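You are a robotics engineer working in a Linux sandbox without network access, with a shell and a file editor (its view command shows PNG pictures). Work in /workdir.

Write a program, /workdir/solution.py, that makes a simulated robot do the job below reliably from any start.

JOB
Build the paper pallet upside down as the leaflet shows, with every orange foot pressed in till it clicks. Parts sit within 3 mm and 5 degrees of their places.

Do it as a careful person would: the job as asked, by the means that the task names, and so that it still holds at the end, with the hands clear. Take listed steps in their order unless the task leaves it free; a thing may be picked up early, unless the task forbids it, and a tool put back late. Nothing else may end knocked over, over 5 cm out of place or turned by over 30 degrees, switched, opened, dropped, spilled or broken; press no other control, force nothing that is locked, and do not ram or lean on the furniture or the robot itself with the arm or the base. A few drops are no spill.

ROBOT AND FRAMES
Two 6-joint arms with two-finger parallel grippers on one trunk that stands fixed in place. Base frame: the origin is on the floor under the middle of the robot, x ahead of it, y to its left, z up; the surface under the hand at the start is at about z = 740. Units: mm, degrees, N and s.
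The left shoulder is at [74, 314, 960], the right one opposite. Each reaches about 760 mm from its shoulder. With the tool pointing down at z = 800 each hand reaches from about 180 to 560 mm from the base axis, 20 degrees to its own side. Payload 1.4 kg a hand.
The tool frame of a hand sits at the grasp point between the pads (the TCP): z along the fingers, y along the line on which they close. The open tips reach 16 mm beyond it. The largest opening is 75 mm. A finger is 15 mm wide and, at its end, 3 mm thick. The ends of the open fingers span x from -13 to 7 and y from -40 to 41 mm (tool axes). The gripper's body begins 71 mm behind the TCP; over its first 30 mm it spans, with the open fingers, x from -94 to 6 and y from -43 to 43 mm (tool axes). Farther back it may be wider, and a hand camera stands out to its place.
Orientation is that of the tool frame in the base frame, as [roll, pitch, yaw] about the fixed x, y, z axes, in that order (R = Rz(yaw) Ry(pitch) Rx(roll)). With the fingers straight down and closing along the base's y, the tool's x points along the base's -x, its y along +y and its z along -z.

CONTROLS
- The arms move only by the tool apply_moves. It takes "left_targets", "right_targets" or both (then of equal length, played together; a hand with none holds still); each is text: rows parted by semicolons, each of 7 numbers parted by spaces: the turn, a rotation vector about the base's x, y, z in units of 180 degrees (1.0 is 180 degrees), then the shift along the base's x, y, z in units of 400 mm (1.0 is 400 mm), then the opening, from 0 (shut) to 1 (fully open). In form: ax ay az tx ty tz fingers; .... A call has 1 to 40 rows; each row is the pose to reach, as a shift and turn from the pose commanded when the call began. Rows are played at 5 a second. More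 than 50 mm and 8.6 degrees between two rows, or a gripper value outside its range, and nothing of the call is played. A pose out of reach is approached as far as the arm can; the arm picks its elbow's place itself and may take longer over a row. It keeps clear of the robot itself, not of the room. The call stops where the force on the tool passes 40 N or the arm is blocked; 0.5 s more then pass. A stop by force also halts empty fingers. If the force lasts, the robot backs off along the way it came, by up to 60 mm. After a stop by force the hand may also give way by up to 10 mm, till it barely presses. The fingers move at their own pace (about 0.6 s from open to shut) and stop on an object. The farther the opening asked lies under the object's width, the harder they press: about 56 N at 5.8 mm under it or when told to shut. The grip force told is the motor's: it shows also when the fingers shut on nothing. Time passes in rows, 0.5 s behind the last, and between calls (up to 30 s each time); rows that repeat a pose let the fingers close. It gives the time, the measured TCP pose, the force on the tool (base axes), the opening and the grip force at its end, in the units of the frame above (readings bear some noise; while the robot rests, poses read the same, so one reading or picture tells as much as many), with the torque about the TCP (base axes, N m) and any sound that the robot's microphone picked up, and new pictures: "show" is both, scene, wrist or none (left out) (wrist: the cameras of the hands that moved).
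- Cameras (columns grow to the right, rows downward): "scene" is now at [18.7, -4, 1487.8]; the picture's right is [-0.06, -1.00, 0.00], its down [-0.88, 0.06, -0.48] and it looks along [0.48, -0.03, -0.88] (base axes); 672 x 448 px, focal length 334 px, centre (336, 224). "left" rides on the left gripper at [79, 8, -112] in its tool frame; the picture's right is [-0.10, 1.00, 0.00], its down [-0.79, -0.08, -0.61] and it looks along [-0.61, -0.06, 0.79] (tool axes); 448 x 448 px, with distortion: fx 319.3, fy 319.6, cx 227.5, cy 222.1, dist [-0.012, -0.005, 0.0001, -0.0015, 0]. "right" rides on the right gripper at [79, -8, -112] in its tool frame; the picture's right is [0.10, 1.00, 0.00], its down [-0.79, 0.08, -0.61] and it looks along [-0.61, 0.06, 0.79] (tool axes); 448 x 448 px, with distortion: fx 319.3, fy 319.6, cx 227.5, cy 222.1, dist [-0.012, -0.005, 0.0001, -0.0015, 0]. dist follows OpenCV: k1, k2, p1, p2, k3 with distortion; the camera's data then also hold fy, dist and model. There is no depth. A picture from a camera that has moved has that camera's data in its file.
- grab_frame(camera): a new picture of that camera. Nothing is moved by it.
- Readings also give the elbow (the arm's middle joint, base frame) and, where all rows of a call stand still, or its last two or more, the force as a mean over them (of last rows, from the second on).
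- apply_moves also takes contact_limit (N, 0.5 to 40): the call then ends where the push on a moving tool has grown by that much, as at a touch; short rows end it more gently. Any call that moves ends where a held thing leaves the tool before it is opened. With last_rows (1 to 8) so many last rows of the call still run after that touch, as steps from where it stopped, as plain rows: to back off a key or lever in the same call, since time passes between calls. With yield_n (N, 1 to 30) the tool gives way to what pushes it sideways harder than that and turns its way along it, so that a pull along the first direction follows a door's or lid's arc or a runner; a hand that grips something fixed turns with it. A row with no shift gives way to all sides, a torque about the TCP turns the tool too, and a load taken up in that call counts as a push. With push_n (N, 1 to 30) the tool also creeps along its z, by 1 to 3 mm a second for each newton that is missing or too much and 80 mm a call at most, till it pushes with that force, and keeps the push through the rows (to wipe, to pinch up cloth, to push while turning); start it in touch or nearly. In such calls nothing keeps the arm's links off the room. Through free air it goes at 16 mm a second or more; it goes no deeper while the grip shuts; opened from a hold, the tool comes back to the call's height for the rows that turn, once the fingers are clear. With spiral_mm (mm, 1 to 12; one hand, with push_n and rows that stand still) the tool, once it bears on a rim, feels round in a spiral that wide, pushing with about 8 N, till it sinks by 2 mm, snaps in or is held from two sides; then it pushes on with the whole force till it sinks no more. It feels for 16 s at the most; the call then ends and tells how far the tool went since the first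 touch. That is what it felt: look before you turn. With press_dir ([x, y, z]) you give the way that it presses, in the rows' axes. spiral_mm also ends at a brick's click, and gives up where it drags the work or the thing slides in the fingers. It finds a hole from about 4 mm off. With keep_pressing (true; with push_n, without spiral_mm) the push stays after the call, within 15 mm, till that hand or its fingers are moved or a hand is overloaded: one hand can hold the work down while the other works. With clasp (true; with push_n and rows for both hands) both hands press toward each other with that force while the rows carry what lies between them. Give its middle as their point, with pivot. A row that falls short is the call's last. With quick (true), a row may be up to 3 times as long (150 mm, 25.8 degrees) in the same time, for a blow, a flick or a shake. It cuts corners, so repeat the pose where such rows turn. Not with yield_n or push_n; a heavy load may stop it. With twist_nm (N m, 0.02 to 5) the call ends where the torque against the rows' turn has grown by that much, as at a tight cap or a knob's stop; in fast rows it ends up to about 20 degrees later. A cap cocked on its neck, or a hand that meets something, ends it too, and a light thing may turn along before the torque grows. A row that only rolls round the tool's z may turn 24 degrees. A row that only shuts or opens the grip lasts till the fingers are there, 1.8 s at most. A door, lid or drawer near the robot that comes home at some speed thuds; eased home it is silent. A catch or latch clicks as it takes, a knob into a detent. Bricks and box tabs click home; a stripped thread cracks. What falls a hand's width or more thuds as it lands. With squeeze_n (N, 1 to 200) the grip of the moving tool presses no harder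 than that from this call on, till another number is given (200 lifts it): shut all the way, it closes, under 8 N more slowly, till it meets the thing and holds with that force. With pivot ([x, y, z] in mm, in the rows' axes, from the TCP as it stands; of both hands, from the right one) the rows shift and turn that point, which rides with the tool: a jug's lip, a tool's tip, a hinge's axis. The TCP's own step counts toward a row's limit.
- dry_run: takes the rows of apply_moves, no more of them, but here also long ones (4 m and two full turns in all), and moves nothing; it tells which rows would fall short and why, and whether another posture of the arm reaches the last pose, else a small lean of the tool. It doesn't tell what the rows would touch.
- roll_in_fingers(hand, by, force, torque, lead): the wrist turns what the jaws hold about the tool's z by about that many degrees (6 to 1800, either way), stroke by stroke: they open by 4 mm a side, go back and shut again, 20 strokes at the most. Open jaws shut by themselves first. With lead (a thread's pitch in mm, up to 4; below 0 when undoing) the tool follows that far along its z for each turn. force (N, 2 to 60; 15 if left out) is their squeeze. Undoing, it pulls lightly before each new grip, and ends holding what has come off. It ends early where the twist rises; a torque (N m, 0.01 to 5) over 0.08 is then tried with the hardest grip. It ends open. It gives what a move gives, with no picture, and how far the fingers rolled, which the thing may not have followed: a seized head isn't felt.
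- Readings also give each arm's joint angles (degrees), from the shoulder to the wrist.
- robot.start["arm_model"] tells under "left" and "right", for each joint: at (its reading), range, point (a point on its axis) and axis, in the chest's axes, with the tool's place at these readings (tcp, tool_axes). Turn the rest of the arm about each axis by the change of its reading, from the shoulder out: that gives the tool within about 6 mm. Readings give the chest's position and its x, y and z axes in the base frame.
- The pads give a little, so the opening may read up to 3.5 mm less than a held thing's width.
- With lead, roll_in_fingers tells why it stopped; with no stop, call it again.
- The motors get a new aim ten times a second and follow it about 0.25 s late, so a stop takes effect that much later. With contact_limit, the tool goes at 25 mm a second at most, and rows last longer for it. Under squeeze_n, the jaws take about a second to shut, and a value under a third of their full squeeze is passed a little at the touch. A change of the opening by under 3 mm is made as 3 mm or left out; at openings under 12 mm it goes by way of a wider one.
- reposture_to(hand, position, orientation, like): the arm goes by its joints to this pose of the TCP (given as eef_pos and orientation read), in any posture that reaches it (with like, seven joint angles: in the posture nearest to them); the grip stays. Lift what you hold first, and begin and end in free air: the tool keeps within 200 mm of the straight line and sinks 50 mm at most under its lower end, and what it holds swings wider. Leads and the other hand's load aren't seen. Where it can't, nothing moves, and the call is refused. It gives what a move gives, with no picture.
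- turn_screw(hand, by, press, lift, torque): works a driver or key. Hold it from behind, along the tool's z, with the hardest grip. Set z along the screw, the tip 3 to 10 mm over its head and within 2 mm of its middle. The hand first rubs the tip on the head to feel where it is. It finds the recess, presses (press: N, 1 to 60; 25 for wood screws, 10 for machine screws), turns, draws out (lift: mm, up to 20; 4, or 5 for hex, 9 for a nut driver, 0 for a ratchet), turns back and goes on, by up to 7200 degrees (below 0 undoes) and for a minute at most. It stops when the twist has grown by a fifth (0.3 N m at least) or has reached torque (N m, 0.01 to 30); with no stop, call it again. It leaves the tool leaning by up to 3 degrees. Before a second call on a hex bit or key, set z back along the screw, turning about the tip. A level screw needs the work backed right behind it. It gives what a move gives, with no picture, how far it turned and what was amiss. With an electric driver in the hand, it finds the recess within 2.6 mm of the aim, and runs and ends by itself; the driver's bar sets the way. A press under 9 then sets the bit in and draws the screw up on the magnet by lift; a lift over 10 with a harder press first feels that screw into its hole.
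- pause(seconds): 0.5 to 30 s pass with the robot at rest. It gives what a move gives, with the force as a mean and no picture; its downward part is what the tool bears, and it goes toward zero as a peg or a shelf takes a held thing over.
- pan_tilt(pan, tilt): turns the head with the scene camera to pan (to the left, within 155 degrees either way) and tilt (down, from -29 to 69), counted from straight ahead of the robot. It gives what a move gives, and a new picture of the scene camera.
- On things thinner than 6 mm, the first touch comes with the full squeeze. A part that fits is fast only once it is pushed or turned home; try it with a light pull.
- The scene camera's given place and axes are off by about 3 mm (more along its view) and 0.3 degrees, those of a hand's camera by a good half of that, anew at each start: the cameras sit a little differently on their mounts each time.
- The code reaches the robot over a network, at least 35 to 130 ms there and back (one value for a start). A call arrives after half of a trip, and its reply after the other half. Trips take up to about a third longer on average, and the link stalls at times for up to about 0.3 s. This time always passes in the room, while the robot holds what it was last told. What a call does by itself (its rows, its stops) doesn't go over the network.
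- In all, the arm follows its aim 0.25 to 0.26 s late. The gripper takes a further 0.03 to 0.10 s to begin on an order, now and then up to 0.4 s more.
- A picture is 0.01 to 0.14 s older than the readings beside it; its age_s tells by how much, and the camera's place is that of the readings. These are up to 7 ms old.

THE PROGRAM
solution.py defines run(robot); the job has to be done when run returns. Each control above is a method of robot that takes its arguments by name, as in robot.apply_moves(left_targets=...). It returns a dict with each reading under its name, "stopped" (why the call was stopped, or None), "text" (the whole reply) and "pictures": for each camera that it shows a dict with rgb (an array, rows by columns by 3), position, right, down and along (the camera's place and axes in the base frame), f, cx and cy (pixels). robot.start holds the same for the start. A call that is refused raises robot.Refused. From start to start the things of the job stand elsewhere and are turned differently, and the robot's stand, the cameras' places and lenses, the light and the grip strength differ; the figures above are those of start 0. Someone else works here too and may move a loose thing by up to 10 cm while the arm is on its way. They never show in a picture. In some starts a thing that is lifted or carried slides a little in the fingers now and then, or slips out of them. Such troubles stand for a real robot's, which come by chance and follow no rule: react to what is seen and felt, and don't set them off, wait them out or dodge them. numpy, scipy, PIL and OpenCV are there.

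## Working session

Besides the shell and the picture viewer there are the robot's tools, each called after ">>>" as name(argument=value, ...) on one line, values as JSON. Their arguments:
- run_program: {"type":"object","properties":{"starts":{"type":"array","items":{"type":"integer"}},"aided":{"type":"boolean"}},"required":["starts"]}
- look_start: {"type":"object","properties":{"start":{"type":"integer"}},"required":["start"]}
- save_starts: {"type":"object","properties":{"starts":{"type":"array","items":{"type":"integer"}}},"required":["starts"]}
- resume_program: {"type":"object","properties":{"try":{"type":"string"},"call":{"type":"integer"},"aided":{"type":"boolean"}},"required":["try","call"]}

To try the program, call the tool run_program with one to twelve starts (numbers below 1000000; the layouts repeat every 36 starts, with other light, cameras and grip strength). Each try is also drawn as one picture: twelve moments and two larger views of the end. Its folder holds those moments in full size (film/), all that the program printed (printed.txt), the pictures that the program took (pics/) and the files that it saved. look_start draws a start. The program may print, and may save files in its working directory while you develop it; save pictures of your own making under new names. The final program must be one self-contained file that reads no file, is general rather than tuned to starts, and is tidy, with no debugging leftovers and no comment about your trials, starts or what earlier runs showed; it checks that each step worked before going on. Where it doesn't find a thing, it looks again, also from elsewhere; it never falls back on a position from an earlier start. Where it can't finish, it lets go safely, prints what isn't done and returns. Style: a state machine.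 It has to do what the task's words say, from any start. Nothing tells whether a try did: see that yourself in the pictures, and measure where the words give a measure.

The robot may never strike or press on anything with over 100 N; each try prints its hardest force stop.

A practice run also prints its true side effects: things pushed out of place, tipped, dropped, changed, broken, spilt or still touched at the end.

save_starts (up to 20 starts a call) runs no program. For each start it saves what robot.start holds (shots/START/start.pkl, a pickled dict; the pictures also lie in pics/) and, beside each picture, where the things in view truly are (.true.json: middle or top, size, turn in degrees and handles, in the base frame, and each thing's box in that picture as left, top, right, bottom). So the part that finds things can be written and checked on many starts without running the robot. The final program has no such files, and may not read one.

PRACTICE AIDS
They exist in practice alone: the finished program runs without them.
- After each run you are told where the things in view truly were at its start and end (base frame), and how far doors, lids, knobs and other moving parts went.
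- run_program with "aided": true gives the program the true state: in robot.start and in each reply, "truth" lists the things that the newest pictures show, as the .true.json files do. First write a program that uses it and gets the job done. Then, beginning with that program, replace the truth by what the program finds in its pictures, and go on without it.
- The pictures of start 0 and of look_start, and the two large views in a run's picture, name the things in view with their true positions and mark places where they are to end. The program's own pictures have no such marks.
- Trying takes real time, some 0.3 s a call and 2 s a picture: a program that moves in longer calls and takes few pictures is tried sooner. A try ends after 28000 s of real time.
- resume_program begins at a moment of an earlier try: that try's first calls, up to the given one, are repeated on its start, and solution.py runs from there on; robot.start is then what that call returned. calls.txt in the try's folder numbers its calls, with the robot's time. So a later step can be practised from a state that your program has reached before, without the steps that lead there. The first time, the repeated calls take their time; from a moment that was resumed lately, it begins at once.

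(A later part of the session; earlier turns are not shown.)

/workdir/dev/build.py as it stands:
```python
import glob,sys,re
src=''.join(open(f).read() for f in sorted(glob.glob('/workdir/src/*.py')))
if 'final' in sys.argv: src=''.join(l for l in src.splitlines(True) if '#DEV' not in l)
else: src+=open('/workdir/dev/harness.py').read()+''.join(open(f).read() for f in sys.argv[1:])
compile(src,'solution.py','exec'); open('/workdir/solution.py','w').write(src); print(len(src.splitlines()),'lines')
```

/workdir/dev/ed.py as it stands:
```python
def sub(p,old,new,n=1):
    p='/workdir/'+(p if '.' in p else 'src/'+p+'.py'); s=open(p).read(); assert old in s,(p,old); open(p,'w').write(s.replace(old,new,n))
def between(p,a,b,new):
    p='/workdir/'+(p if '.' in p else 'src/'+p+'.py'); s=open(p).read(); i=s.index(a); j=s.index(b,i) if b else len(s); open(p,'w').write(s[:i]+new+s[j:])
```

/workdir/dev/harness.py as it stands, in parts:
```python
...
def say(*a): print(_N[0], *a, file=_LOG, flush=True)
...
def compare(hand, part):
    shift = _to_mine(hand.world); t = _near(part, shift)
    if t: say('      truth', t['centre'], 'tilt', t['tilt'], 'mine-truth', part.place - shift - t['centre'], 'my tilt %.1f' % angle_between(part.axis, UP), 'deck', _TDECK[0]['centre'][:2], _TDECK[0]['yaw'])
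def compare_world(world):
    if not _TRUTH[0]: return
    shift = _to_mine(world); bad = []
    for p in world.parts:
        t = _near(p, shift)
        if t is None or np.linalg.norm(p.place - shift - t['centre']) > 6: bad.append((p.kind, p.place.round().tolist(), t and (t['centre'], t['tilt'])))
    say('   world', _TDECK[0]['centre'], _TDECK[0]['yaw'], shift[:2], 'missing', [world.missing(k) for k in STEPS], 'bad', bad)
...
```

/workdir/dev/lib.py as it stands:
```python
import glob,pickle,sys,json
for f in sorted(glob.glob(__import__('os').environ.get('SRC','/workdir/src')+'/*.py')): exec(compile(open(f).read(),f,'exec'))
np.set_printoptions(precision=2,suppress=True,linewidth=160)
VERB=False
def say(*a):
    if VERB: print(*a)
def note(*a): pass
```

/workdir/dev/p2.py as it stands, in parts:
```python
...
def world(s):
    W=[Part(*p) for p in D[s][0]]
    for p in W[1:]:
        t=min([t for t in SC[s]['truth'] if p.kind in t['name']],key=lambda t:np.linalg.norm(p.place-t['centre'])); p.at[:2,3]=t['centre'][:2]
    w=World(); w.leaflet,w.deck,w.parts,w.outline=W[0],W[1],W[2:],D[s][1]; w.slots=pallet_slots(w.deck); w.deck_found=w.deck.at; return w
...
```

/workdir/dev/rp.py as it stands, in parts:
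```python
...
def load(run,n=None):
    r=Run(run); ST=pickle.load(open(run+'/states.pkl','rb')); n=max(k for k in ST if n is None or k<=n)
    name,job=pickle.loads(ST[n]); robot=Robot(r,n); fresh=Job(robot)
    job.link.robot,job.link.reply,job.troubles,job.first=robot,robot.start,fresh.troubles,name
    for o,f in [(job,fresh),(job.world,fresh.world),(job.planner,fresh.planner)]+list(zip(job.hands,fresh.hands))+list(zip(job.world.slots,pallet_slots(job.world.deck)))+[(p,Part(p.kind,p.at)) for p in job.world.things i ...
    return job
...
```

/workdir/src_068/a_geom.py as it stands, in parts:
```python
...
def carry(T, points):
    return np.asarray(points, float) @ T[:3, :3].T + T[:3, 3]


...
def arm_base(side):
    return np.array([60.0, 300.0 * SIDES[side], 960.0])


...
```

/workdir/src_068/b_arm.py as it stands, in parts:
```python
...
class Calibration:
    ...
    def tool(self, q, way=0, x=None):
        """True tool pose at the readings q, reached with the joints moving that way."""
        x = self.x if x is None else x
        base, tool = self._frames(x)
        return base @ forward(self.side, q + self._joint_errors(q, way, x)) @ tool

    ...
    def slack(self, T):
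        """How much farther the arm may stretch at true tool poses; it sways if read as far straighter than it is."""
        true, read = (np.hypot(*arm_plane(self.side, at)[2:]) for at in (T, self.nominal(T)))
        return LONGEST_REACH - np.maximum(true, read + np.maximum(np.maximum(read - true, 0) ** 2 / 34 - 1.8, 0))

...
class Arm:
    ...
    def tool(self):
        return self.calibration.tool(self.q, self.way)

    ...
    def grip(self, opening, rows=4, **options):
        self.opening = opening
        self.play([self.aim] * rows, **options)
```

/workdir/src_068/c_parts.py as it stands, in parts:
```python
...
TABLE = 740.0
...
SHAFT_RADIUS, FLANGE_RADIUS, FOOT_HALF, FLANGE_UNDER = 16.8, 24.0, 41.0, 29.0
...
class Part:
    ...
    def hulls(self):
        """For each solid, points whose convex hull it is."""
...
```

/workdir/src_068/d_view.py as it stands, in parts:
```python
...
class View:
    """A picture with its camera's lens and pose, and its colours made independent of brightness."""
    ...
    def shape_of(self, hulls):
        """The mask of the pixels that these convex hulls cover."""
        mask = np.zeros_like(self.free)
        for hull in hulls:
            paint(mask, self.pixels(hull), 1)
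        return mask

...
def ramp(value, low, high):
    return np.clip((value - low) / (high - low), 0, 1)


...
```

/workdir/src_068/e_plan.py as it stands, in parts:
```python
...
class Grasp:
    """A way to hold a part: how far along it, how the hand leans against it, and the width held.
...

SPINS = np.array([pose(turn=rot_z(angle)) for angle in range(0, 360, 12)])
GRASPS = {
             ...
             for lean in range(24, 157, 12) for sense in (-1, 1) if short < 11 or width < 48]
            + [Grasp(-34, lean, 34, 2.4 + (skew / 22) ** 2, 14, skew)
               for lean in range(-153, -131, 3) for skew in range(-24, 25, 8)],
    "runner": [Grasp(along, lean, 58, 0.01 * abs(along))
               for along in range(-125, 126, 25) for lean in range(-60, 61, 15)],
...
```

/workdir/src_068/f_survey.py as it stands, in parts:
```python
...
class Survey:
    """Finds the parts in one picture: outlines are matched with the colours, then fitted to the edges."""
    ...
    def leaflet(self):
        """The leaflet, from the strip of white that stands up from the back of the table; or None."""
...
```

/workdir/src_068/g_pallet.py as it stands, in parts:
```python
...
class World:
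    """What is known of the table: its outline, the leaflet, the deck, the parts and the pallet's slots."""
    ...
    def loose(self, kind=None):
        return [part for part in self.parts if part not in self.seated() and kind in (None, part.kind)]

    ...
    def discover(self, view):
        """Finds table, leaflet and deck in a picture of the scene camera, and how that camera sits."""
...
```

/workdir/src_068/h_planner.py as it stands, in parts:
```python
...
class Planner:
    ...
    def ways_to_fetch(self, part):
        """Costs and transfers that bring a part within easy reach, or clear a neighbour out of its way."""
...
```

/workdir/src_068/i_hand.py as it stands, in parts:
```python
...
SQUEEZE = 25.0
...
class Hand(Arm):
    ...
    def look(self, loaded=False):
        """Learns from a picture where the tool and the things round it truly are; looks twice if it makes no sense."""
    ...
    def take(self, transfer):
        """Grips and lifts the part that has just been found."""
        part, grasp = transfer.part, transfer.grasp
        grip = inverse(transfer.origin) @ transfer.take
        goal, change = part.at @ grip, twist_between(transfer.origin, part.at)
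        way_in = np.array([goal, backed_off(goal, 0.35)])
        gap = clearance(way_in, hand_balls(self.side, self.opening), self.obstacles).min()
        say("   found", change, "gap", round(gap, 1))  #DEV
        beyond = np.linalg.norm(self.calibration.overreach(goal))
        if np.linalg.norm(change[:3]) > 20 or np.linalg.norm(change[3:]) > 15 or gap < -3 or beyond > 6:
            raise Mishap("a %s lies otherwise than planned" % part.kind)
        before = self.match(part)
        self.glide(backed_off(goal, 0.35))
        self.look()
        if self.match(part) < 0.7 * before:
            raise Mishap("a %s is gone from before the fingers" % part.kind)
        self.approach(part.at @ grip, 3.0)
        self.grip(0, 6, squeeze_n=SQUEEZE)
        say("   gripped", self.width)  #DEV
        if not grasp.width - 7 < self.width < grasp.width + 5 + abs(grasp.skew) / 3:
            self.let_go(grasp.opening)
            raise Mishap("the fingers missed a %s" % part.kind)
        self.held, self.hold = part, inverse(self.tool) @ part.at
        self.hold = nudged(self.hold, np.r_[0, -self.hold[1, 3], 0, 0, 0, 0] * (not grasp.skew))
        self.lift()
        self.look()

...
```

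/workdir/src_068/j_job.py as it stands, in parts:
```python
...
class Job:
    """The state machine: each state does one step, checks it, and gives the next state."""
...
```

View /workdir/dev/a.png

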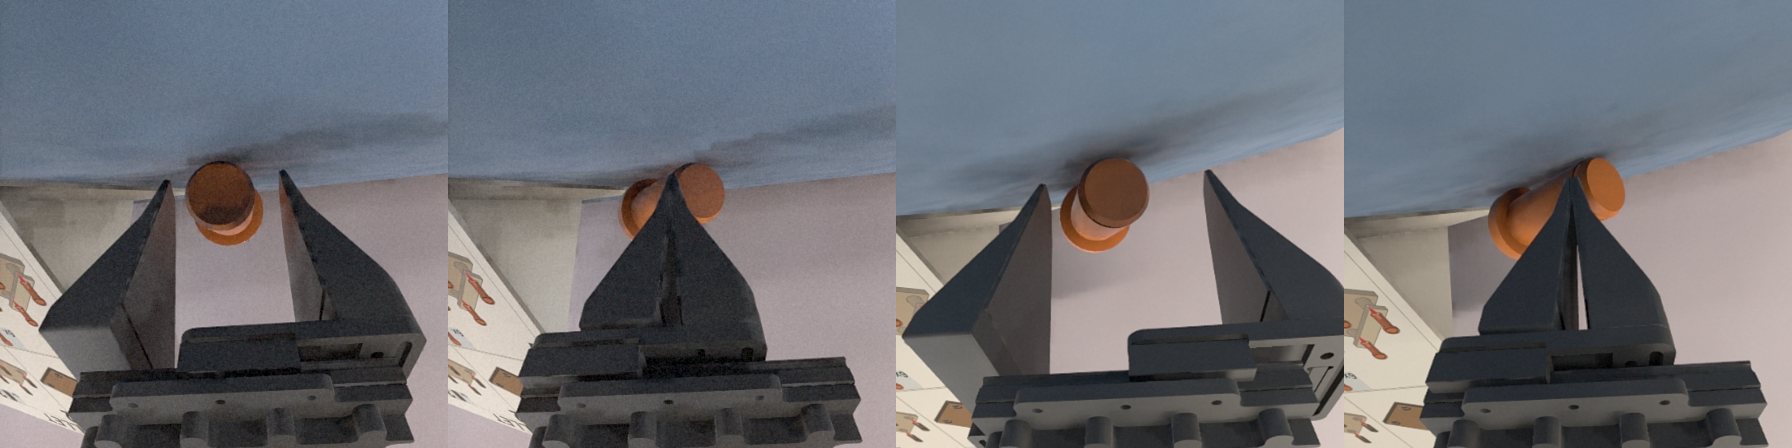

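```bash
cd /workdir && cat src/d_view.py | sed -n '/^class Freedom/,$p'; cat > dev/x9.py <<'E'
def _far_plan(self):
    far = max(self.world.loose("foot"), key=lambda p: np.linalg.norm((p.place - arm_base("left"))[:2]))
    out = np.linalg.norm((far.place - arm_base("left"))[:2])
    self.transfers += 1
    if (self.transfers > 1 and (far is not self.far and np.linalg.norm(far.place - self.far.place) > 60)) or self.transfers > 7:
        print("END far", far.place, self.transfers); return None
    self.far = far
    ways = self.planner.ways_to_fetch(far)
    if not ways: print("NO WAY", far.place, far.axis); return None
    t = self.transfer = min(ways, key=lambda w: w[0])[1]
    say("PLAN", t.part.kind, t.arm.side, t.part.place, t.part.axis * 10, "->", t.goal[:3, 3], "a%d l%d s%d k%d" % (t.grasp.along, t.grasp.lean, t.grasp.short, t.grasp.skew), round(t.cost, 1))
    return self.sight
_far_plan.__name__ = "plan"; Job.plan = _far_plan
_init = Job.__init__
def _left_only(self, robot):
    _init(self, robot); self.uncalibrated = self.hands[:1]
Job.__init__ = _left_only
E
```

```text
class Freedom:
    """A way in which parts may lie off their assumed poses: twists about a centre, scaled to one sigma."""

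    def __init__(self, parts, centre, twists):
        self.parts, self.centre, self.twists = parts, np.array(centre, float), np.array(twists, float).reshape(-1, 6).T

    @classmethod
    def level(cls, parts, shift, turn, lift=0.0, tilt=0.0):
        spread = np.diag([shift, shift, lift, tilt, tilt, turn])
        return cls(parts, parts[0].place, spread[np.diag(spread) > 0])

    def motion(self, amounts):
        return nudged(pose(self.centre), self.twists @ amounts) @ pose(-self.centre)

    def velocities(self, points):
        turns = np.radians(self.twists[3:].T)
        return self.twists[:3].T + np.cross(turns, (points - self.centre)[:, None])


class Fit:
    """Fits the edges of parts to a picture. A freedom whose parts are None belongs to the camera."""

    EDGE_NOISE = 0.8

    def __init__(self, view, parts, freedoms, screens=()):
        self.view, self.parts, self.freedoms, self.screens = view, parts, freedoms, list(screens)
        self.first_camera = view.camera.copy()
        self.first_poses = [part.at.copy() for part in parts]
        ends = np.cumsum([0] + [f.twists.shape[1] for f in freedoms])
        self.spans = [slice(a, b) for a, b in zip(ends, ends[1:])]
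        self.amounts = np.zeros(ends[-1])
        self.doubt = np.eye(ends[-1])
        self.shown, self.matched, self.hits = np.zeros(len(parts)), np.zeros(len(parts)), 0

    def apply(self, amounts):
        self.amounts = amounts
        self.view.camera = self.first_camera
        for part, at in zip(self.parts, self.first_poses):
            part.at = at
        for freedom, span in list(zip(self.freedoms, self.spans))[::-1]:
            motion = freedom.motion(amounts[span])
            if freedom.parts is None:
                self.view.camera = motion @ self.view.camera
            for part in freedom.parts or ():
                part.at = motion @ part.at

    def undo(self):
        self.apply(np.zeros(len(self.amounts)))

    def visible_edges(self):
        """Edge points in sight with their normals, kinds, parts' numbers and velocities per freedom."""
        eye, found = self.view.eye, []
        for number, part in enumerate(self.parts):
            points, _, normals, kinds = part.edges(eye)
            keep = self.view.sees(self.view.pixels(points)) if len(points) else np.zeros(0, bool)
            if not keep.any():
                continue
            points, normals, kinds = points[keep], normals[keep], kinds[keep]
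            keep = np.ones(len(points), bool)
            for other in self.parts + self.screens:
                if other is not part:
                    alike = other.kind == part.kind and part.kind != "runner"
                    keep &= ~other.hides(eye, points, -0.5 if other.kind == "deck" else 1.5, np.inf if alike else -2.5)
            speeds = np.zeros((len(points), len(self.amounts), 3))
            for freedom, span in zip(self.freedoms, self.spans):
                if freedom.parts is None:
                    speeds[:, span] = -freedom.velocities(points)
                elif part in freedom.parts:
                    speeds[:, span] = freedom.velocities(points)
            found.append([a[keep] for a in (points, normals, kinds, np.full(len(points), number), speeds)])
        if sum(len(f[0]) for f in found) < 6:
            return None
        return [np.concatenate(column) for column in zip(*found)]

    def search(self, blur=3.0, rounds=6):
        """Finds the rough match from far off, by the colours on either side of the edges."""
        view, random = self.view, np.random.default_rng(0)
        card, orange = ramp(view.warmth, 0.15, 0.45) * ramp(view.redness, 0.62, 0.5), ramp(view.redness, 0.45, 0.6)
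        planes = np.dstack([card, orange, 0.7 * view.light]).astype(np.float32)
        weights = {WARM: (1, 0, 0.2), BRIGHT: (0.3, 0, 0.8), DISC: (1, 0, 0), ORANGE: (0, 1, 0),
                   GLOSS: (0, 1, 0.3), PALE: (0.5, 0, 0.8), TUBE: (1, 0, 0), BORE: (0, 0, 0.8)}
        weights = np.array([weights[kind] for kind in EDGE_KINDS], np.float32)
        best = self.amounts[None] + random.normal(size=(900, len(self.amounts)))
        best[0] = self.amounts
        for round_ in range(rounds):
            edges = self.visible_edges()
            if edges is None:
                return self
            points, normals, kinds, _, speeds = edges
            width = max(1.0, blur * 0.8 ** round_)
            soft = cv2.GaussianBlur(planes, (0, 0), width * 0.7)
            out = unit(view.pixels(points + 0.1 * normals) - view.pixels(points)) * (width + 0.5)
            at = view.pixels(points + np.tensordot(best - self.amounts, speeds, (1, 1)))
            step = ((view.sample(soft, at - out) - view.sample(soft, at + out)) * weights[kinds]).sum(axis=2)
            score = (np.clip(step, -0.3, 0.7) * (view.sees(at - out) & view.sees(at + out))).sum(axis=1)
            best = best[np.argsort(0.25 * (best ** 2).sum(axis=1) - score)[:16]]
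            self.apply(best[0])
            picks = random.integers(0, 16, (3, 250))
            best = np.vstack([best, best[picks[0]] + 0.6 * (best[picks[1]] - best[picks[2]])
                              + random.normal(size=(250, len(self.amounts))) * 0.25 * 0.6 ** round_])
        return self

    def refine(self, reaches=(6, 4, 3, 2, 2)):
        """Robust least squares on the edges found within these numbers of pixels."""
        prior = np.eye(len(self.amounts))
        for reach in reaches:
            edges = self.visible_edges()
            if edges is None:
                self.shown[:], self.matched[:], self.hits, self.doubt = 0, 0, 0, prior
                break
            points, normals, kinds, owners, speeds = edges
            found, offsets = self.view.edge_offsets(points, normals, kinds, reach)
            scale = self.view.focus / np.linalg.norm(points - self.view.eye, axis=1)
            slopes = (speeds * normals[:, None]).sum(axis=2) * scale[:, None]
            step = np.zeros(len(self.amounts))
            for width in (reach, reach * 0.6, reach * 0.4, max(reach * 0.3, 1.0)):
                weight = found / (1 + ((offsets - slopes @ step) / width) ** 2) ** 2 / self.EDGE_NOISE ** 2
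                self.doubt = np.linalg.inv(slopes.T @ (slopes * weight[:, None]) + prior)
                step = self.doubt @ (slopes.T @ (weight * offsets) - self.amounts)
            self.apply(self.amounts + step)
            good = found & (np.abs(offsets - slopes @ step) < 1.0)
            inner, outer = (self.view.pixels(points + side * normals / scale[:, None]) for side in (-2, 3))
            faint = ((kinds == TUBE) & (self.view.sample(self.view.warmth, outer) > 0.15)
                     | (kinds == GLOSS) & (self.view.sample(self.view.sunlit, inner) > 0.5))
            telling = np.where(faint, 0.3, 1)
            self.shown = np.bincount(owners, telling, len(self.parts))
            self.matched, self.hits = np.bincount(owners, telling * good, len(self.parts)), good.sum()
            self.debug = (points, normals, kinds, owners, found, offsets - slopes @ step)  #DEV
        return self

    def share(self, part):
        """The share of the part's visible edges that were matched."""
        number = self.parts.index(part)
        return self.matched[number] / max(self.shown[number], 8)

    def count(self, part):
        return self.matched[self.parts.index(part)]

    def contradicts(self, part):
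        """Whether much of the part should be in sight, and isn't there."""
        return self.shown[self.parts.index(part)] >= 25 and self.share(part) < 0.35

    def covariance(self, freedom):
        span = self.spans[self.freedoms.index(freedom)]
        return freedom.twists @ self.doubt[span, span] @ freedom.twists.T


def best_fit(view, part, freedoms, screens):
    """Fits one part with ever wider freedoms till it matches, searching for the last; gives the share matched."""
    start, best, hits = part.at, (0.0, part.at), 0
    for freedom in freedoms:
        part.at = start
        fit = Fit(view, [part], [freedom], screens)
        share = (fit.search() if freedom is freedoms[-1] else fit).refine((5, 4, 3, 2, 2)).share(part)
        say("      fit", round(share, 2), fit.shown, twist_between(start, part.at))  #DEV
        if share > max(best[0] + 0.07, 0.6 if freedom is freedoms[-1] else 0.45) and fit.hits > 1.13 * hits:
            best, hits = (share, part.at), fit.hits
            note("part", view, fit)  #DEV
        if best[0] > 0.8:
            break
    part.at = best[1]
    return best[0]
```

```bash
cd /workdir/dev && cat > e1.py <<'E'
from ed import *
sub('i_hand','''        self.grip(0, 6, squeeze_n=SQUEEZE)
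''','''        if grasp.short: tips(self, part, grip); self.look(); tips(self, part, grip); compare(self, part)  #DEV
        self.grip(0, 6, squeeze_n=SQUEEZE)
''')
sub('dev/harness.py','def compare_world','''def tips(hand, part, grip):
    tip, want = carry(hand.tool, [0, 0, 16]), carry(part.at @ grip, [0, 0, 16])
    say('   tips along %.1f want %.1f up %.1f want %.1f side %.1f cam %.1f' % ((tip - part.place) @ part.axis, (want - part.place) @ part.axis, tip[2] - TABLE, want[2] - TABLE, (want - tip) @ hand.tool[:3, 1], carry(hand.tool, [87, 8, -123])[2] - TABLE), hand.force, 'slack', hand.calibration.slack(hand.tool).round(1), hand.q)
def compare_world''')
E
python e1.py; cd ..; python dev/build.py dev/x9.py
```

```text
2694 lines
```

>>> run_program(starts=[414,415,100026,100027,100062,100063], aided=true)

```text
start 414: the program ran to its end; ended at 116 s after 54 calls; force stops 0; side effects: none; picture: runs/071_start414/film.png
truly, at the start (base frame, mm): pallet deck middle [526.0, -91.0, 750.0], turned -87.0 degrees; pallet core middle [345.0, 199.0, 770.0], turned -169.0 degrees; pallet core middle [555.0, 341.0, 770.0], turned -84.0 degrees; pallet core middle [488.0, 447.0, 770.0], turned 178.0 degrees; pallet core middle [661.0, 286.0, 770.0], turned -73.0 degrees; pallet core middle [428.0, 193.0, 770.0], turned 85.0 degrees; pallet core middle [648.0, 183.0, 770.0], turned -93.0 degrees; pallet runner middle [540.0, -351.0, 748.0], turned -92.0 degrees; pallet runner middle [525.0, -431.0, 748.0], turned -90.0 degrees; pallet runner middle [531.0, -558.0, 748.0], turned 71.0 degrees; pallet foot middle [575.0, 452.0, 761.0], turned 175.0 degrees; pallet foot middle [353.0, 430.0, 761.0], turned -26.0 degrees; pallet foot middle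 [389.0, 346.0, 761.0], turned 99.0 degrees; pallet foot middle [725.0, 451.0, 761.0], turned 128.0 degrees; pallet foot middle [772.0, 206.0, 761.0], turned 96.0 degrees; pallet foot middle [504.0, 211.0, 761.0], turned 146.0 degrees
truly, at the end (base frame, mm): pallet deck middle [526.0, -91.0, 750.0], turned -87.0 degrees; pallet core middle [345.0, 199.0, 770.0], turned -169.0 degrees; pallet core middle [555.0, 341.0, 770.0], turned -84.0 degrees; pallet core middle [488.0, 447.0, 770.0], turned 178.0 degrees; pallet core middle [659.0, 286.0, 770.0], turned -74.0 degrees; pallet core middle [428.0, 193.0, 770.0], turned 85.0 degrees; pallet core middle [481.0, 315.0, 770.0], turned -89.0 degrees; pallet runner middle [540.0, -351.0, 748.0], turned -92.0 degrees; pallet runner middle [525.0, -431.0, 748.0], turned -90.0 degrees; pallet runner middle [531.0, -558.0, 748.0], turned 71.0 degrees; pallet foot middle [575.0, 452.0, 761.0], turned 175.0 degrees; pallet foot middle [353.0, 430.0, 761.0], turned -26.0 degrees; pallet foot middle [389.0, 346.0, 761.0], turned 99.0 degrees; pallet foot middle [725.0, 451.0, 761.0], turned 128.0 degrees; pallet foot middle [620.0, 193.0, 761.0], turned 97.0 degrees; pallet foot middle [504.0, 211.0, 761.0], turned 146.0 degrees
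Trouble: a foot lies awkwardly in the fingers
Trouble: a foot lies awkwardly in the fingers
END far [725.3 452.3 761. ] 3
calls 54 robot s 116.2 real s 60 cpu 10

start 415: the program ran to its end; ended at 65 s after 30 calls; force stops 0; side effects: none; picture: runs/071_start415/film.png
truly, at the start (base frame, mm): pallet deck middle [473.0, -93.0, 750.0], turned -88.0 degrees; pallet core middle [555.0, 369.0, 770.0], turned 76.0 degrees; pallet core middle [355.0, 301.0, 770.0], turned 178.0 degrees; pallet core middle [275.0, 352.0, 770.0], turned 118.0 degrees; pallet core middle [345.0, 426.0, 770.0], turned 82.0 degrees; pallet core middle [671.0, 66.0, 770.0], turned -179.0 degrees; pallet core middle [332.0, 185.0, 770.0], turned 101.0 degrees; pallet runner middle [441.0, -347.0, 748.0], turned -90.0 degrees; pallet runner middle [542.0, -434.0, 748.0], turned -88.0 degrees; pallet runner middle [550.0, -527.0, 748.0], turned -93.0 degrees; pallet foot middle [427.0, 200.0, 761.0], turned -21.0 degrees; pallet foot middle [626.0, 286.0, 761.0], turned 61.0 degrees; pallet foot middle [655.0, 453.0, 761.0], turned -172.0 degrees; pallet foot middle [579.0, 172.0, 781.0], turned -107.0 degrees; pallet foot middle [762.0, 357.0, 761.0], turned 155.0 degrees; pallet foot middle [446.0, 327.0, 761.0], turned -54.0 degrees
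truly, at the end (base frame, mm): pallet deck middle [473.0, -93.0, 750.0], turned -88.0 degrees; pallet core middle [555.0, 369.0, 770.0], turned 76.0 degrees; pallet core middle [355.0, 301.0, 770.0], turned 178.0 degrees; pallet core middle [275.0, 352.0, 770.0], turned 118.0 degrees; pallet core middle [345.0, 426.0, 770.0], turned 82.0 degrees; pallet core middle [671.0, 66.0, 770.0], turned -179.0 degrees; pallet core middle [332.0, 185.0, 770.0], turned 101.0 degrees; pallet runner middle [441.0, -347.0, 748.0], turned -90.0 degrees; pallet runner middle [542.0, -434.0, 748.0], turned -88.0 degrees; pallet runner middle [550.0, -527.0, 748.0], turned -93.0 degrees; pallet foot middle [427.0, 200.0, 761.0], turned -21.0 degrees; pallet foot middle [626.0, 286.0, 761.0], turned 61.0 degrees; pallet foot middle [655.0, 453.0, 761.0], turned -172.0 degrees; pallet foot middle [579.0, 172.0, 781.0], turned -107.0 degrees; pallet foot middle [462.0, 448.0, 761.0], turned -168.0 degrees; pallet foot middle [446.0, 327.0, 761.0], turned -54.0 degrees
END far [661.  451.6 761. ] 2
calls 30 robot s 64.5 real s 28 cpu 4

start 100026: the program ran to its end; ended at 96 s after 44 calls; force stops 0; side effects: none; picture: runs/071_start100026/film.png
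truly, at the start (base frame, mm): pallet deck middle [526.0, -91.0, 750.0], turned -87.0 degrees; pallet core middle [345.0, 199.0, 770.0], turned -169.0 degrees; pallet core middle [555.0, 341.0, 770.0], turned -84.0 degrees; pallet core middle [488.0, 447.0, 770.0], turned 178.0 degrees; pallet core middle [661.0, 286.0, 770.0], turned -73.0 degrees; pallet core middle [428.0, 193.0, 770.0], turned 85.0 degrees; pallet core middle [648.0, 183.0, 770.0], turned -93.0 degrees; pallet runner middle [540.0, -351.0, 748.0], turned -92.0 degrees; pallet runner middle [525.0, -431.0, 748.0], turned -90.0 degrees; pallet runner middle [531.0, -558.0, 748.0], turned 71.0 degrees; pallet foot middle [575.0, 452.0, 761.0], turned 175.0 degrees; pallet foot middle [353.0, 430.0, 761.0], turned -26.0 degrees; pallet foot middle [389.0, 346.0, 761.0], turned 99.0 degrees; pallet foot middle [772.0, 206.0, 761.0], turned 96.0 degrees; pallet foot middle [504.0, 211.0, 761.0], turned 146.0 degrees
truly, at the end (base frame, mm): pallet deck middle [526.0, -91.0, 750.0], turned -87.0 degrees; pallet core middle [345.0, 199.0, 770.0], turned -169.0 degrees; pallet core middle [555.0, 341.0, 770.0], turned -84.0 degrees; pallet core middle [488.0, 447.0, 770.0], turned 178.0 degrees; pallet core middle [661.0, 286.0, 770.0], turned -73.0 degrees; pallet core middle [428.0, 193.0, 770.0], turned 85.0 degrees; pallet core middle [454.0, 273.0, 770.0], turned -141.0 degrees; pallet runner middle [540.0, -351.0, 748.0], turned -92.0 degrees; pallet runner middle [525.0, -431.0, 748.0], turned -90.0 degrees; pallet runner middle [531.0, -558.0, 748.0], turned 71.0 degrees; pallet foot middle [575.0, 452.0, 761.0], turned 175.0 degrees; pallet foot middle [353.0, 430.0, 761.0], turned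 -26.0 degrees; pallet foot middle [389.0, 346.0, 761.0], turned 99.0 degrees; pallet foot middle [725.0, 451.0, 761.0], turned 128.0 degrees; pallet foot middle [623.0, 194.0, 761.0], turned 119.0 degrees; pallet foot middle [504.0, 211.0, 761.0], turned 146.0 degrees
END far [725.6 453.2 761. ] 3
calls 44 robot s 95.7 real s 49 cpu 10

start 100027: the program ran to its end; ended at 62 s after 28 calls; force stops 0; side effects: none; picture: runs/071_start100027/film.png
truly, at the start (base frame, mm): pallet deck middle [473.0, -93.0, 750.0], turned -88.0 degrees; pallet core middle [355.0, 301.0, 770.0], turned 178.0 degrees; pallet core middle [275.0, 352.0, 770.0], turned 118.0 degrees; pallet core middle [345.0, 426.0, 770.0], turned 82.0 degrees; pallet core middle [671.0, 66.0, 770.0], turned -179.0 degrees; pallet core middle [332.0, 185.0, 770.0], turned 101.0 degrees; pallet runner middle [442.0, -347.0, 748.0], turned -90.0 degrees; pallet runner middle [542.0, -434.0, 748.0], turned -88.0 degrees; pallet foot middle [427.0, 200.0, 761.0], turned -21.0 degrees; pallet foot middle [626.0, 286.0, 761.0], turned 61.0 degrees; pallet foot middle [655.0, 453.0, 761.0], turned -172.0 degrees; pallet foot middle [579.0, 172.0, 781.0], turned -107.0 degrees; pallet foot middle [762.0, 357.0, 761.0], turned 155.0 degrees; pallet foot middle [446.0, 327.0, 761.0], turned -54.0 degrees
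truly, at the end (base frame, mm): pallet deck middle [473.0, -93.0, 750.0], turned -88.0 degrees; pallet core middle [555.0, 369.0, 770.0], turned 76.0 degrees; pallet core middle [355.0, 301.0, 770.0], turned 178.0 degrees; pallet core middle [275.0, 352.0, 770.0], turned 118.0 degrees; pallet core middle [345.0, 426.0, 770.0], turned 82.0 degrees; pallet core middle [671.0, 66.0, 770.0], turned -179.0 degrees; pallet core middle [332.0, 185.0, 770.0], turned 101.0 degrees; pallet runner middle [442.0, -347.0, 748.0], turned -90.0 degrees; pallet runner middle [542.0, -434.0, 748.0], turned -88.0 degrees; pallet runner middle [550.0, -527.0, 748.0], turned -93.0 degrees; pallet foot middle [427.0, 200.0, 761.0], turned -21.0 degrees; pallet foot middle [626.0, 286.0, 761.0], turned 61.0 degrees; pallet foot middle [655.0, 453.0, 761.0], turned -172.0 degrees; pallet foot middle [579.0, 172.0, 781.0], turned -107.0 degrees; pallet foot middle [464.0, 442.0, 761.0], turned 48.0 degrees; pallet foot middle [446.0, 327.0, 761.0], turned -54.0 degrees
END far [665.6 449.9 761. ] 2
calls 28 robot s 62.3 real s 30 cpu 4

start 100062: the program ran to its end; ended at 127 s after 54 calls; force stops 0; side effects: none; picture: runs/071_start100062/film.png
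truly, at the start (base frame, mm): pallet deck middle [526.0, -91.0, 750.0], turned -87.0 degrees; pallet core middle [345.0, 199.0, 770.0], turned -169.0 degrees; pallet core middle [555.0, 341.0, 770.0], turned -84.0 degrees; pallet core middle [488.0, 447.0, 770.0], turned 178.0 degrees; pallet core middle [661.0, 287.0, 770.0], turned -73.0 degrees; pallet core middle [428.0, 193.0, 770.0], turned 85.0 degrees; pallet core middle [648.0, 183.0, 770.0], turned -93.0 degrees; pallet runner middle [540.0, -351.0, 748.0], turned -92.0 degrees; pallet runner middle [525.0, -431.0, 748.0], turned -90.0 degrees; pallet runner middle [531.0, -558.0, 748.0], turned 71.0 degrees; pallet foot middle [574.0, 452.0, 761.0], turned 175.0 degrees; pallet foot middle [353.0, 430.0, 761.0], turned -26.0 degrees; pallet foot middle [389.0, 346.0, 761.0], turned 99.0 degrees; pallet foot middle [725.0, 451.0, 761.0], turned 128.0 degrees; pallet foot middle [772.0, 206.0, 761.0], turned 96.0 degrees; pallet foot middle [504.0, 211.0, 761.0], turned 146.0 degrees
truly, at the end (base frame, mm): pallet deck middle [526.0, -91.0, 750.0], turned -87.0 degrees; pallet core middle [345.0, 199.0, 770.0], turned -169.0 degrees; pallet core middle [555.0, 341.0, 770.0], turned -84.0 degrees; pallet core middle [490.0, 447.0, 770.0], turned 178.0 degrees; pallet core middle [661.0, 287.0, 770.0], turned -73.0 degrees; pallet core middle [428.0, 193.0, 770.0], turned 85.0 degrees; pallet core middle [383.0, 267.0, 770.0], turned -64.0 degrees; pallet runner middle [540.0, -351.0, 748.0], turned -92.0 degrees; pallet runner middle [525.0, -431.0, 748.0], turned -90.0 degrees; pallet runner middle [531.0, -558.0, 748.0], turned 71.0 degrees; pallet foot middle [574.0, 452.0, 761.0], turned 175.0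 degrees; pallet foot middle [353.0, 430.0, 761.0], turned -26.0 degrees; pallet foot middle [389.0, 346.0, 761.0], turned 99.0 degrees; pallet foot middle [725.0, 451.0, 761.0], turned 128.0 degrees; pallet foot middle [428.0, 475.0, 760.0], turned 67.0 degrees; pallet foot middle [504.0, 211.0, 761.0], turned 146.0 degrees
Trouble: a core is gone from before the fingers
Trouble: a foot lies awkwardly in the fingers
END far [725.7 456.7 761. ] 4
calls 54 robot s 127.0 real s 69 cpu 15

start 100063: the program ran to its end; ended at 61 s after 28 calls; force stops 0; side effects: none; picture: runs/071_start100063/film.png
truly, at the start (base frame, mm): pallet deck middle [473.0, -93.0, 750.0], turned -88.0 degrees; pallet core middle [555.0, 369.0, 770.0], turned 76.0 degrees; pallet core middle [355.0, 301.0, 770.0], turned 178.0 degrees; pallet core middle [275.0, 352.0, 770.0], turned 118.0 degrees; pallet core middle [345.0, 426.0, 770.0], turned 82.0 degrees; pallet core middle [671.0, 66.0, 770.0], turned -179.0 degrees; pallet core middle [332.0, 185.0, 770.0], turned 101.0 degrees; pallet runner middle [441.0, -347.0, 748.0], turned -90.0 degrees; pallet runner middle [542.0, -434.0, 748.0], turned -88.0 degrees; pallet runner middle [550.0, -527.0, 748.0], turned -93.0 degrees; pallet foot middle [427.0, 200.0, 761.0], turned -21.0 degrees; pallet foot middle [626.0, 286.0, 761.0], turned 61.0 degrees; pallet foot middle [579.0, 172.0, 781.0], turned -107.0 degrees; pallet foot middle [762.0, 357.0, 761.0], turned 155.0 degrees; pallet foot middle [446.0, 327.0, 761.0], turned -54.0 degrees
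truly, at the end (base frame, mm): pallet deck middle [473.0, -93.0, 750.0], turned -88.0 degrees; pallet core middle [555.0, 369.0, 770.0], turned 76.0 degrees; pallet core middle [355.0, 301.0, 770.0], turned 178.0 degrees; pallet core middle [275.0, 352.0, 770.0], turned 118.0 degrees; pallet core middle [345.0, 426.0, 770.0], turned 82.0 degrees; pallet core middle [671.0, 66.0, 770.0], turned -179.0 degrees; pallet core middle [332.0, 185.0, 770.0], turned 101.0 degrees; pallet runner middle [441.0, -347.0, 748.0], turned -90.0 degrees; pallet runner middle [542.0, -434.0, 748.0], turned -88.0 degrees; pallet runner middle [550.0, -527.0, 748.0], turned -93.0 degrees; pallet foot middle [427.0, 200.0, 761.0], turned -21.0 degrees; pallet foot middle [626.0, 286.0, 761.0], turned 61.0 degrees; pallet foot middle [655.0, 453.0, 761.0], turned -172.0 degrees; pallet foot middle [579.0, 172.0, 781.0], turned -107.0 degrees; pallet foot middle [464.0, 465.0, 761.0], turned 57.0 degrees; pallet foot middle [446.0, 327.0, 761.0], turned -54.0 degrees
END far [656.9 450.2 761. ] 2
calls 28 robot s 60.9 real s 28 cpu 5
```

```bash
cd /workdir && for d in runs/071_*; do echo $d; awk '/PLAN/{p=($3=="foot")} p' $d/log.txt | grep -E "PLAN|approach|again|tips|gripped|room|TROUBLE|swing|fit " | cut -c1-150; done
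```

```text
runs/071_start100026
27 PLAN foot left [771.9 206.2 761. ] [ 9.7 -2.1  1. ] -> [622. 192. 761.] a-34 l-138 s14 k0 6.6
32    approach [-1.1  1.6 -2.1]
32    tips along -33.5 want -35.3 up 16.8 want 14.6 side 0.9 cam 27.3 [-9.2  1.6  2.4] slack 3.7 [  9.4  79.1  41.9   7.4  95.3 -12.3]
33    tips along -35.2 want -35.3 up 15.3 want 14.6 side -1.4 cam 26.3 [-9.2  1.6  2.4] slack 3.6 [  9.4  79.1  41.9   7.4  95.3 -12.3]
34    gripped 32.4
36       fit 0.88 [25.] [-0.8 -3.5 -1.4  0.   0.  -0.6]
38       fit 1.0 [24.] [ 0.   0.  -0.1  0.2 -0.4 -0.1]
38    room 6.7 0.0
40       fit 0.96 [24.] [ 0.1  0.1  0.2  0.2 -0.4 -0. ]
runs/071_start100027
11 PLAN foot left [771.3 352.7 761. ] [ 9.2 -3.8  1. ] -> [468. 436. 761.] a-34 l-135 s14 k-8 3.4
16    approach [ 0.  -0.4  0. ]
16    tips along -35.6 want -35.4 up 14.5 want 14.5 side -0.5 cam 34.2 [-9.7 -1.4  1.6] slack 10.0 [-10.4  75.3  44.9  11.7  69.6 -18.9]
17    tips along -34.4 want -35.4 up 15.4 want 14.5 side -1.8 cam 34.5 [-9.7 -1.4  1.6] slack 9.6 [-10.4  75.3  44.9  11.7  69.6 -18.9]
18    gripped 33.0
20       fit 0.95 [22.] [ 0.7  1.9  0.5 -0.1 -0.3  0.4]
22       fit 0.86 [22.] [-0.4 -0.3  0.2 -0.3 -0.2  0.1]
22    room 11.8 0.0
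24       fit 1.0 [13.] [-0.1 -0.1 -0.1  0.1  0.  -0. ]
runs/071_start100062
34 PLAN foot left [774.3 210.9 761. ] [ 9.7 -2.   1. ] -> [482. 314. 761.] a-34 l-138 s14 k0 6.1
39    approach [1.1 0.5 2.1]
39    tips along -36.5 want -35.3 up 12.4 want 14.6 side 1.2 cam 25.2 [-9.8  1.   2.2] slack 3.3 [  9.2  79.3  41.8   7.9  95.3 -12. ]
40    tips along -38.0 want -35.3 up 12.6 want 14.6 side 0.6 cam 25.3 [-9.8  1.   2.2] slack 2.6 [  9.2  79.3  41.8   7.9  95.3 -12. ]
41    gripped 32.2
43       fit 0.84 [25.] [-0.4 -2.1 -1.  -0.  -0.1 -0.4]
45       fit 0.91 [22.] [ 0.2  0.2  0.1 -0.3 -0.5 -0.1]
45    room -5.0 0.0
45 TROUBLE a foot lies awkwardly in the fingers
48       fit 0.95 [21.] [ 0.4  0.4 -0.4 -0.1 -0.1 -0.1]
48    room 7.5 0.0
50       fit 0.86 [22.] [-0.4 -0.1  0.1 -0.2 -0.2 -0.2]
runs/071_start100063
11 PLAN foot left [763.2 353.5 761. ] [ 9.  -4.1  1. ] -> [454. 450. 761.] a-34 l-135 s14 k-8 3.3
16    approach [ 0.3 -2.4 -0.7]
16    tips along -36.7 want -35.4 up 15.2 want 14.5 side -2.3 cam 35.6 [-9.5 -2.1  1. ] slack 15.0 [-10.5  75.7  44.2  12.3  69.  -19.1]
17    tips along -36.2 want -35.4 up 15.4 want 14.5 side -2.5 cam 35.1 [-9.5 -2.1  1. ] slack 14.6 [-10.5  75.7  44.2  12.3  69.  -19.1]
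18    gripped 32.7
20       fit 0.91 [22.] [ 0.8  2.   0.1 -0.  -0.1  0.5]
22       fit 0.95 [22.] [ 0.3  0.3  0.2 -0.1 -0.1  0.2]
22    room 11.9 0.0
24       fit 1.0 [22.] [ 0.4  0.1 -0.  -0.   0.   0.2]
runs/071_start414
27 PLAN foot left [771.1 204.5 761. ] [ 9.7 -2.   1. ] -> [398. 258. 761.] a-34 l-138 s14 k8 6.2
32    approach [-0.9 -3.6 -1.6]
34    again [-0.2 -2.9 -0.1]
34    tips along -35.6 want -35.3 up 14.7 want 14.5 side -2.9 cam 25.4 [-8.8  0.8  1.4] slack 5.7 [  4.5  79.4  40.5  10.3  78.1 -11.4]
35    tips along -34.1 want -35.3 up 16.0 want 14.5 side -4.1 cam 26.3 [-8.8  0.8  1.4] slack 5.6 [  4.5  79.4  40.5  10.3  78.1 -11.4]
36    gripped 31.9
38       fit 0.79 [19.] [-0.9 -1.6 -1.   0.2  0.4 -0.3]
38       fit 0.91 [22.] [ 5.2 -3.6 -1.3 -0.1 -1.4 -2.1]
40       fit 0.9 [20.] [-0.7  0.9  0.4  0.3 -0.3  0.1]
40    room -11.0 0.0
40 TROUBLE a foot lies awkwardly in the fingers
43       fit 0.9 [20.] [-0.1  0.1 -0.5 -0.1  0.2 -0.1]
43    room -16.4 0.0
43 TROUBLE a foot lies awkwardly in the fingers
48       fit 0.91 [22.] [-0.6 -0.9  0.  -0.  -0.1 -0.3]
48    room 9.8 0.0
50       fit 0.0 [0.] [0. 0. 0. 0. 0. 0.]
50       fit 0.0 [0.] [0. 0. 0. 0. 0. 0.]
runs/071_start415
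11 PLAN foot left [767.5 357.1 761. ] [ 9.1 -4.   1. ] -> [468. 450. 761.] a-34 l-135 s14 k-8 3.4
16    approach [ 0.2 -1.8 -2.6]
18    again [-0.4  0.8 -1.6]
18    tips along -34.4 want -35.4 up 16.3 want 14.5 side 0.6 cam 34.7 [-10.   -1.8   2. ] slack 13.6 [-10.5  74.5  46.7  10.3  69.1 -19. ]
19    tips along -32.9 want -35.4 up 16.6 want 14.5 side 1.0 cam 34.8 [-10.   -1.8   2. ] slack 13.4 [-10.5  74.5  46.7  10.3  69.1 -19. ]
20    gripped 31.9
22       fit 0.84 [25.] [-1.  -2.6 -0.8 -0.1 -0.4 -0.5]
24       fit 0.72 [25.] [-0.   0.4  0.2  0.1  0.1 -0.4]
24       fit 0.83 [23.] [-0.7  1.5  0.4  0.9 -0.4 -2. ]
24    room 13.2 0.0
26       fit 0.82 [22.] [ 0.4  0.8 -0.1  0.1  0.1 -0.1]
```

```bash
cd /workdir/dev && cat rp.py | head -40; ls ../shots | wc -l; ls ../shots/5 ../shots/5/pics; cat > e1.py <<'E'
from ed import *
sub('e_plan','''            + [Grasp(-34, lean, 34, 2.4 + (skew / 22) ** 2, 14, skew)
               for lean in range(-153, -131, 3) for skew in range(-24, 25, 8)],
''','''            + [end_grasp(bite, lean, high, skew) for bite in (6, 11, 17) for high in (0, 5, 10)
               for lean in range(-147, -128, 3) for skew in range(-24, 25, 8)],
''')
sub('e_plan','''SPINS = np.array(''','''def end_grasp(bite, lean, high, skew):
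    """A far foot held end-on, with both fingertips so far past its end; held higher, the hand can lean more."""
    along = bite + 0.8 * high + 0.3 * abs(skew) + 1 - FOOT_HALF
    return Grasp(along, lean, 34, 36 / bite + (high / 11) ** 2 + (skew / 22) ** 2, 14 + high, skew)


SPINS = np.array(''')
E
python e1.py; sed -n '/^class View/,/^class Freedom/p' ../src/d_view.py | head -90
```

```text
# replay from a checkpoint with recorded replies:  job=load(run,n); play(job,until)
exec(open('/workdir/dev/rv.py').read())
import types; _m=sys.modules['sol']=types.ModuleType('sol'); vars(_m).update({k:v for k,v in globals().items() if isinstance(v,type)})
import traceback as _tb
def logcall(*a): pass
def checkpoint(*a): pass
def compare(*a): pass
def compare_world(*a): pass
class Done(BaseException): pass
class Robot:
    class Refused(Exception): pass
    def __init__(s,r,n):
        s.r,s.n,s.until=r,n,n
        s.start=[c[2] for c in r.C[:n] if 'left_eef_pos' in c[2]][-1]
    def __getattr__(s,name):
        def call(**a):
            if s.n>=s.until: s.asked=(name,a); raise Done()
            c=s.r.C[s.n]; s.n+=1
            assert c[0]==name,(s.n,c[0],name)
            x=dict(c[2]); x.setdefault('stopped',None)
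            if name=='grab_frame': x['pictures']={a['camera']:s.r.pic(s.n)}
            return x
        return call
def _patch(old,new):
    for k,v in vars(new).items(): vars(old).setdefault(k,v)
def load(run,n=None):
    r=Run(run); ST=pickle.load(open(run+'/states.pkl','rb')); n=max(k for k in ST if n is None or k<=n)
    name,job=pickle.loads(ST[n]); robot=Robot(r,n); fresh=Job(robot)
    job.link.robot,job.link.reply,job.troubles,job.first=robot,robot.start,fresh.troubles,name
    for o,f in [(job,fresh),(job.world,fresh.world),(job.planner,fresh.planner)]+list(zip(job.hands,fresh.hands))+list(zip(job.world.slots,pallet_slots(job.world.deck)))+[(p,Part(p.kind,p.at)) for p in job.world.things if p.kind in SOLIDS]: _patch(o,f)
    return job
def play(job,until):
    job.link.robot.until=until; job.prepare=lambda: getattr(job,job.first)
    try: job.run()
    except Done: pass
236
../shots/5:
pics
start.pkl

../shots/5/pics:
000_left.json
000_left.png
000_left.true.json
000_right.json
000_right.png
000_right.true.json
000_scene.json
000_scene.png
000_scene.true.json
class View:
    """A picture with its camera's lens and pose, and its colours made independent of brightness."""

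    def __init__(self, picture):
        axes = np.array([picture["right"], picture["down"], picture["along"]], float).T
        self.camera = pose(picture["position"], Rotation.from_matrix(axes).as_matrix())
        self.focus = float(picture["f"])
        self.lens = np.array([[self.focus, 0, picture["cx"]],
                              [0, picture.get("fy", self.focus), picture["cy"]],
                              [0, 0, 1]])
        self.bend = np.array(picture.get("dist", np.zeros(5)), float)
        raw = cv2.GaussianBlur(np.asarray(picture["rgb"], np.float32), (0, 0), 0.6)
        self.rgb, self.burnt = self._balanced(self._unclipped(raw)), raw[..., 1] > CLIPPING[0]
        self.free = np.zeros(self.rgb.shape[:2], np.uint8)
        self.free[2:-2, 2:-2] = 1
        log = np.log(self.rgb + 6)
        self.warmth = log[..., 0] - log[..., 2]
        self.redness = log[..., 0] - log[..., 1]
        self.light = log[..., 1]
        self.sunlit = ramp(log[..., 0], *SUNLIT) * ramp(self.warmth, 0.1, 0.25)

    @staticmethod
    def _unclipped(rgb):
        """Guesses the red and the green of sunlit card and plastic, where they are too bright for the camera."""
        red, green, blue = rgb.transpose(2, 0, 1)
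        clipped = ramp(red, *CLIPPING) * ramp(red - blue, -5, 1)
        green = green + clipped * ramp(green, *CLIPPING) * np.maximum(1.4 * blue - green, 0)
        redness = np.interp(np.log((green + 6) / (blue + 6)), [0, 0.35, 0.6, 0.8], [0, 0.19, 0.4, 0.7])
        red = red + clipped * np.maximum(green * np.exp(redness) - red, 0)
        return np.dstack([red, green, blue]).astype(np.float32)

    @staticmethod
    def _balanced(rgb):
        """Takes out the colour cast, as far as the blue table shows it."""
        red, green, blue = np.log(rgb[::3, ::3].reshape(-1, 3).T + 6)
        table = (red - blue < min(np.percentile(red - blue, 3) + 0.3, -0.1)) & (red - green < -0.03) & (green > 3.3)
        if table.sum() < 600:
            return rgb
        warmer = np.clip(-0.37 - np.percentile((red - blue)[table], 25), -0.12, 0.45)
        redder = np.clip(-0.19 - np.percentile((red - green)[table], 25), -0.06, 0.3)
        return rgb * np.exp([redder, 0, redder - warmer]).astype(np.float32)

    @property
    def eye(self):
        return self.camera[:3, 3]

    def pixels(self, points):
        local = (points - self.eye) @ self.camera[:3, :3]
        depth = np.maximum(local[..., 2], 1)
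        x, y = np.clip(local[..., 0] / depth, -2, 2), np.clip(local[..., 1] / depth, -2, 2)
        k1, k2, p1, p2, k3 = self.bend
        r = x * x + y * y
        scale = 1 + r * (k1 + r * (k2 + r * k3))
        bent = np.stack([x * scale + 2 * p1 * x * y + p2 * (r + 2 * x * x),
                         y * scale + 2 * p2 * x * y + p1 * (r + 2 * y * y)], axis=-1)
        return bent * np.diag(self.lens)[:2] + self.lens[:2, 2]

    def rays(self, pixels):
        flat = cv2.undistortPoints(np.asarray(pixels, float).reshape(-1, 1, 2), self.lens, self.bend)[:, 0]
        return unit(np.c_[flat, np.ones(len(flat))]) @ self.camera[:3, :3].T

    def on_level(self, pixels, height):
        rays = self.rays(pixels)
        return self.eye + rays * ((height - self.eye[2]) / np.minimum(rays[:, 2], -0.05))[:, None]

    @staticmethod
    def sample(plane, pixels, mode=cv2.INTER_LINEAR):
        grid = np.ascontiguousarray(pixels if pixels.ndim == 3 else pixels[None], np.float32)
        values = cv2.remap(plane, grid, None, mode)
        return values if pixels.ndim == 3 else values[0]

    def sees(self, pixels):
        return self.sample(self.free, pixels, cv2.INTER_NEAREST) > 0

    def shape_of(self, hulls):
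        """The mask of the pixels that these convex hulls cover."""
        mask = np.zeros_like(self.free)
        for hull in hulls:
            paint(mask, self.pixels(hull), 1)
        return mask

    def covered_by(self, part):
        """The mask of the pixels that a part covers; one can see through a runner's holes."""
        mask = self.shape_of(part.hulls())
        for x in (-HOLE_OUT, HOLE_OUT) if part.kind == "runner" else ():
            top, bottom = (self.shape_of([carry(part.at, circle(np.array([x, 0, z]), RUNNER_HOLE, 24, 0)[:, :3])])
                           for z in (RUNNER_HALF[2], RUNNER_BORE_DEPTH - RUNNER_HALF[2]))
            mask[(top & bottom) > 0] = 0
        return mask
```

```bash
cd /workdir && cat dev/rv.py; cat > dev/lf.py <<'E'
# how the leaflet's print and real parts compare in colour
exec(open('/workdir/dev/rv.py').read())
import json
def pic(f):
    p=json.load(open(f[:-3]+'json')); p['rgb']=cv2.imread(f)[:,:,::-1]; return p
rows=[]
for run,n in (('068_start416',488),('068_start414',523),('068_start415',5),('068_start409',5),('068_start412',5),('068_start418',5)):
    f=sorted(glob.glob('runs/%s/pics/*scene.png'%run)); f=[x for x in f if int(x.split('/')[-1][:3])>=n][0]
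    v=View(pic(f)); w=World(); w.discover(v); s=Survey(v,w.outline); m=v.shape_of(w.leaflet.hulls())
    ys,xs=np.nonzero(m); y1=ys.max()+30; x0=int(xs[ys>ys.max()-10].mean())-110
    c=lambda a: cv2.resize(a[y1-110:y1,x0:x0+220],None,fx=2,fy=2,interpolation=cv2.INTER_NEAREST)
    g=lambda a: np.dstack([np.clip(a*255,0,255).astype(np.uint8)]*3)
    im=cv2.imread(f); cv2.drawContours(im,cv2.findContours(m,0,1)[0],-1,(0,255,0),1)
    white=np.percentile(v.light[m>0],75)
    rows.append(np.hstack([c(im),c(g(s.orange)),c(g(ramp(v.redness,.5,.9))),c(g(ramp(white-v.light,.6,1.8)))]))
cv2.imwrite('dev/a.png',np.vstack(rows))
E
python dev/lf.py
```

```text
exec(open('/workdir/dev/lib.py').read())
def note(*a): pass
class Run:
    def __init__(s,d):
        s.d=d; s.N,s.C=pickle.load(open(d+'/notes.pkl','rb'))
        files=sorted([f for f in glob.glob(d+'/pics/*.png') if '/000_' not in f],key=lambda f:int(f.split('/')[-1].split('_')[0]))
        s.F=dict(zip([k+1 for k,c in enumerate(s.C) if c[0] in('grab_frame','pan_tilt')],files))
    def pic(s,n):
        p=json.load(open(s.F[n][:-3]+'json')); p['rgb']=cv2.imread(s.F[n])[:,:,::-1]; return p
    def get(s,note):
        v=View(s.pic(note['n'])); v.camera=note['camera'].copy(); v.free=np.unpackbits(note['free'])[:v.free.size].reshape(v.free.shape).copy()
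        return v,[Part(k,a.copy()) for k,a in note['parts']]
    def note(s,n,tag): return [x for x in s.N if x['n']==n and x['tag']==tag][-1]
def draw(v,fit,sc=2.0):
    im=np.clip(255*(v.rgb[:,:,::-1]/255)**.75,0,255).astype(np.uint8); im=cv2.resize(im,None,fx=sc,fy=sc,interpolation=cv2.INTER_CUBIC).copy()
    if hasattr(fit,'debug'):
        for p,fo,o in zip(v.pixels(fit.debug[0]),fit.debug[4],fit.debug[5]):
            cv2.circle(im,tuple(np.round(((p+.5)*sc-.5)*8).astype(int).tolist()),8,(0,0,255) if not fo else (0,255,255) if abs(o)>1 else (0,255,0),-1,cv2.LINE_AA,3)
    return im
def sheet(ims,n=None):
    n=n or min(len(ims),int(1800/ims[0].shape[1])); ims=list(ims)
    while len(ims)%n: ims.append(ims[0]*0)
    cv2.imwrite('/workdir/dev/a.png',np.vstack([np.hstack(ims[i:i+n]) for i in range(0,len(ims),n)]))
```

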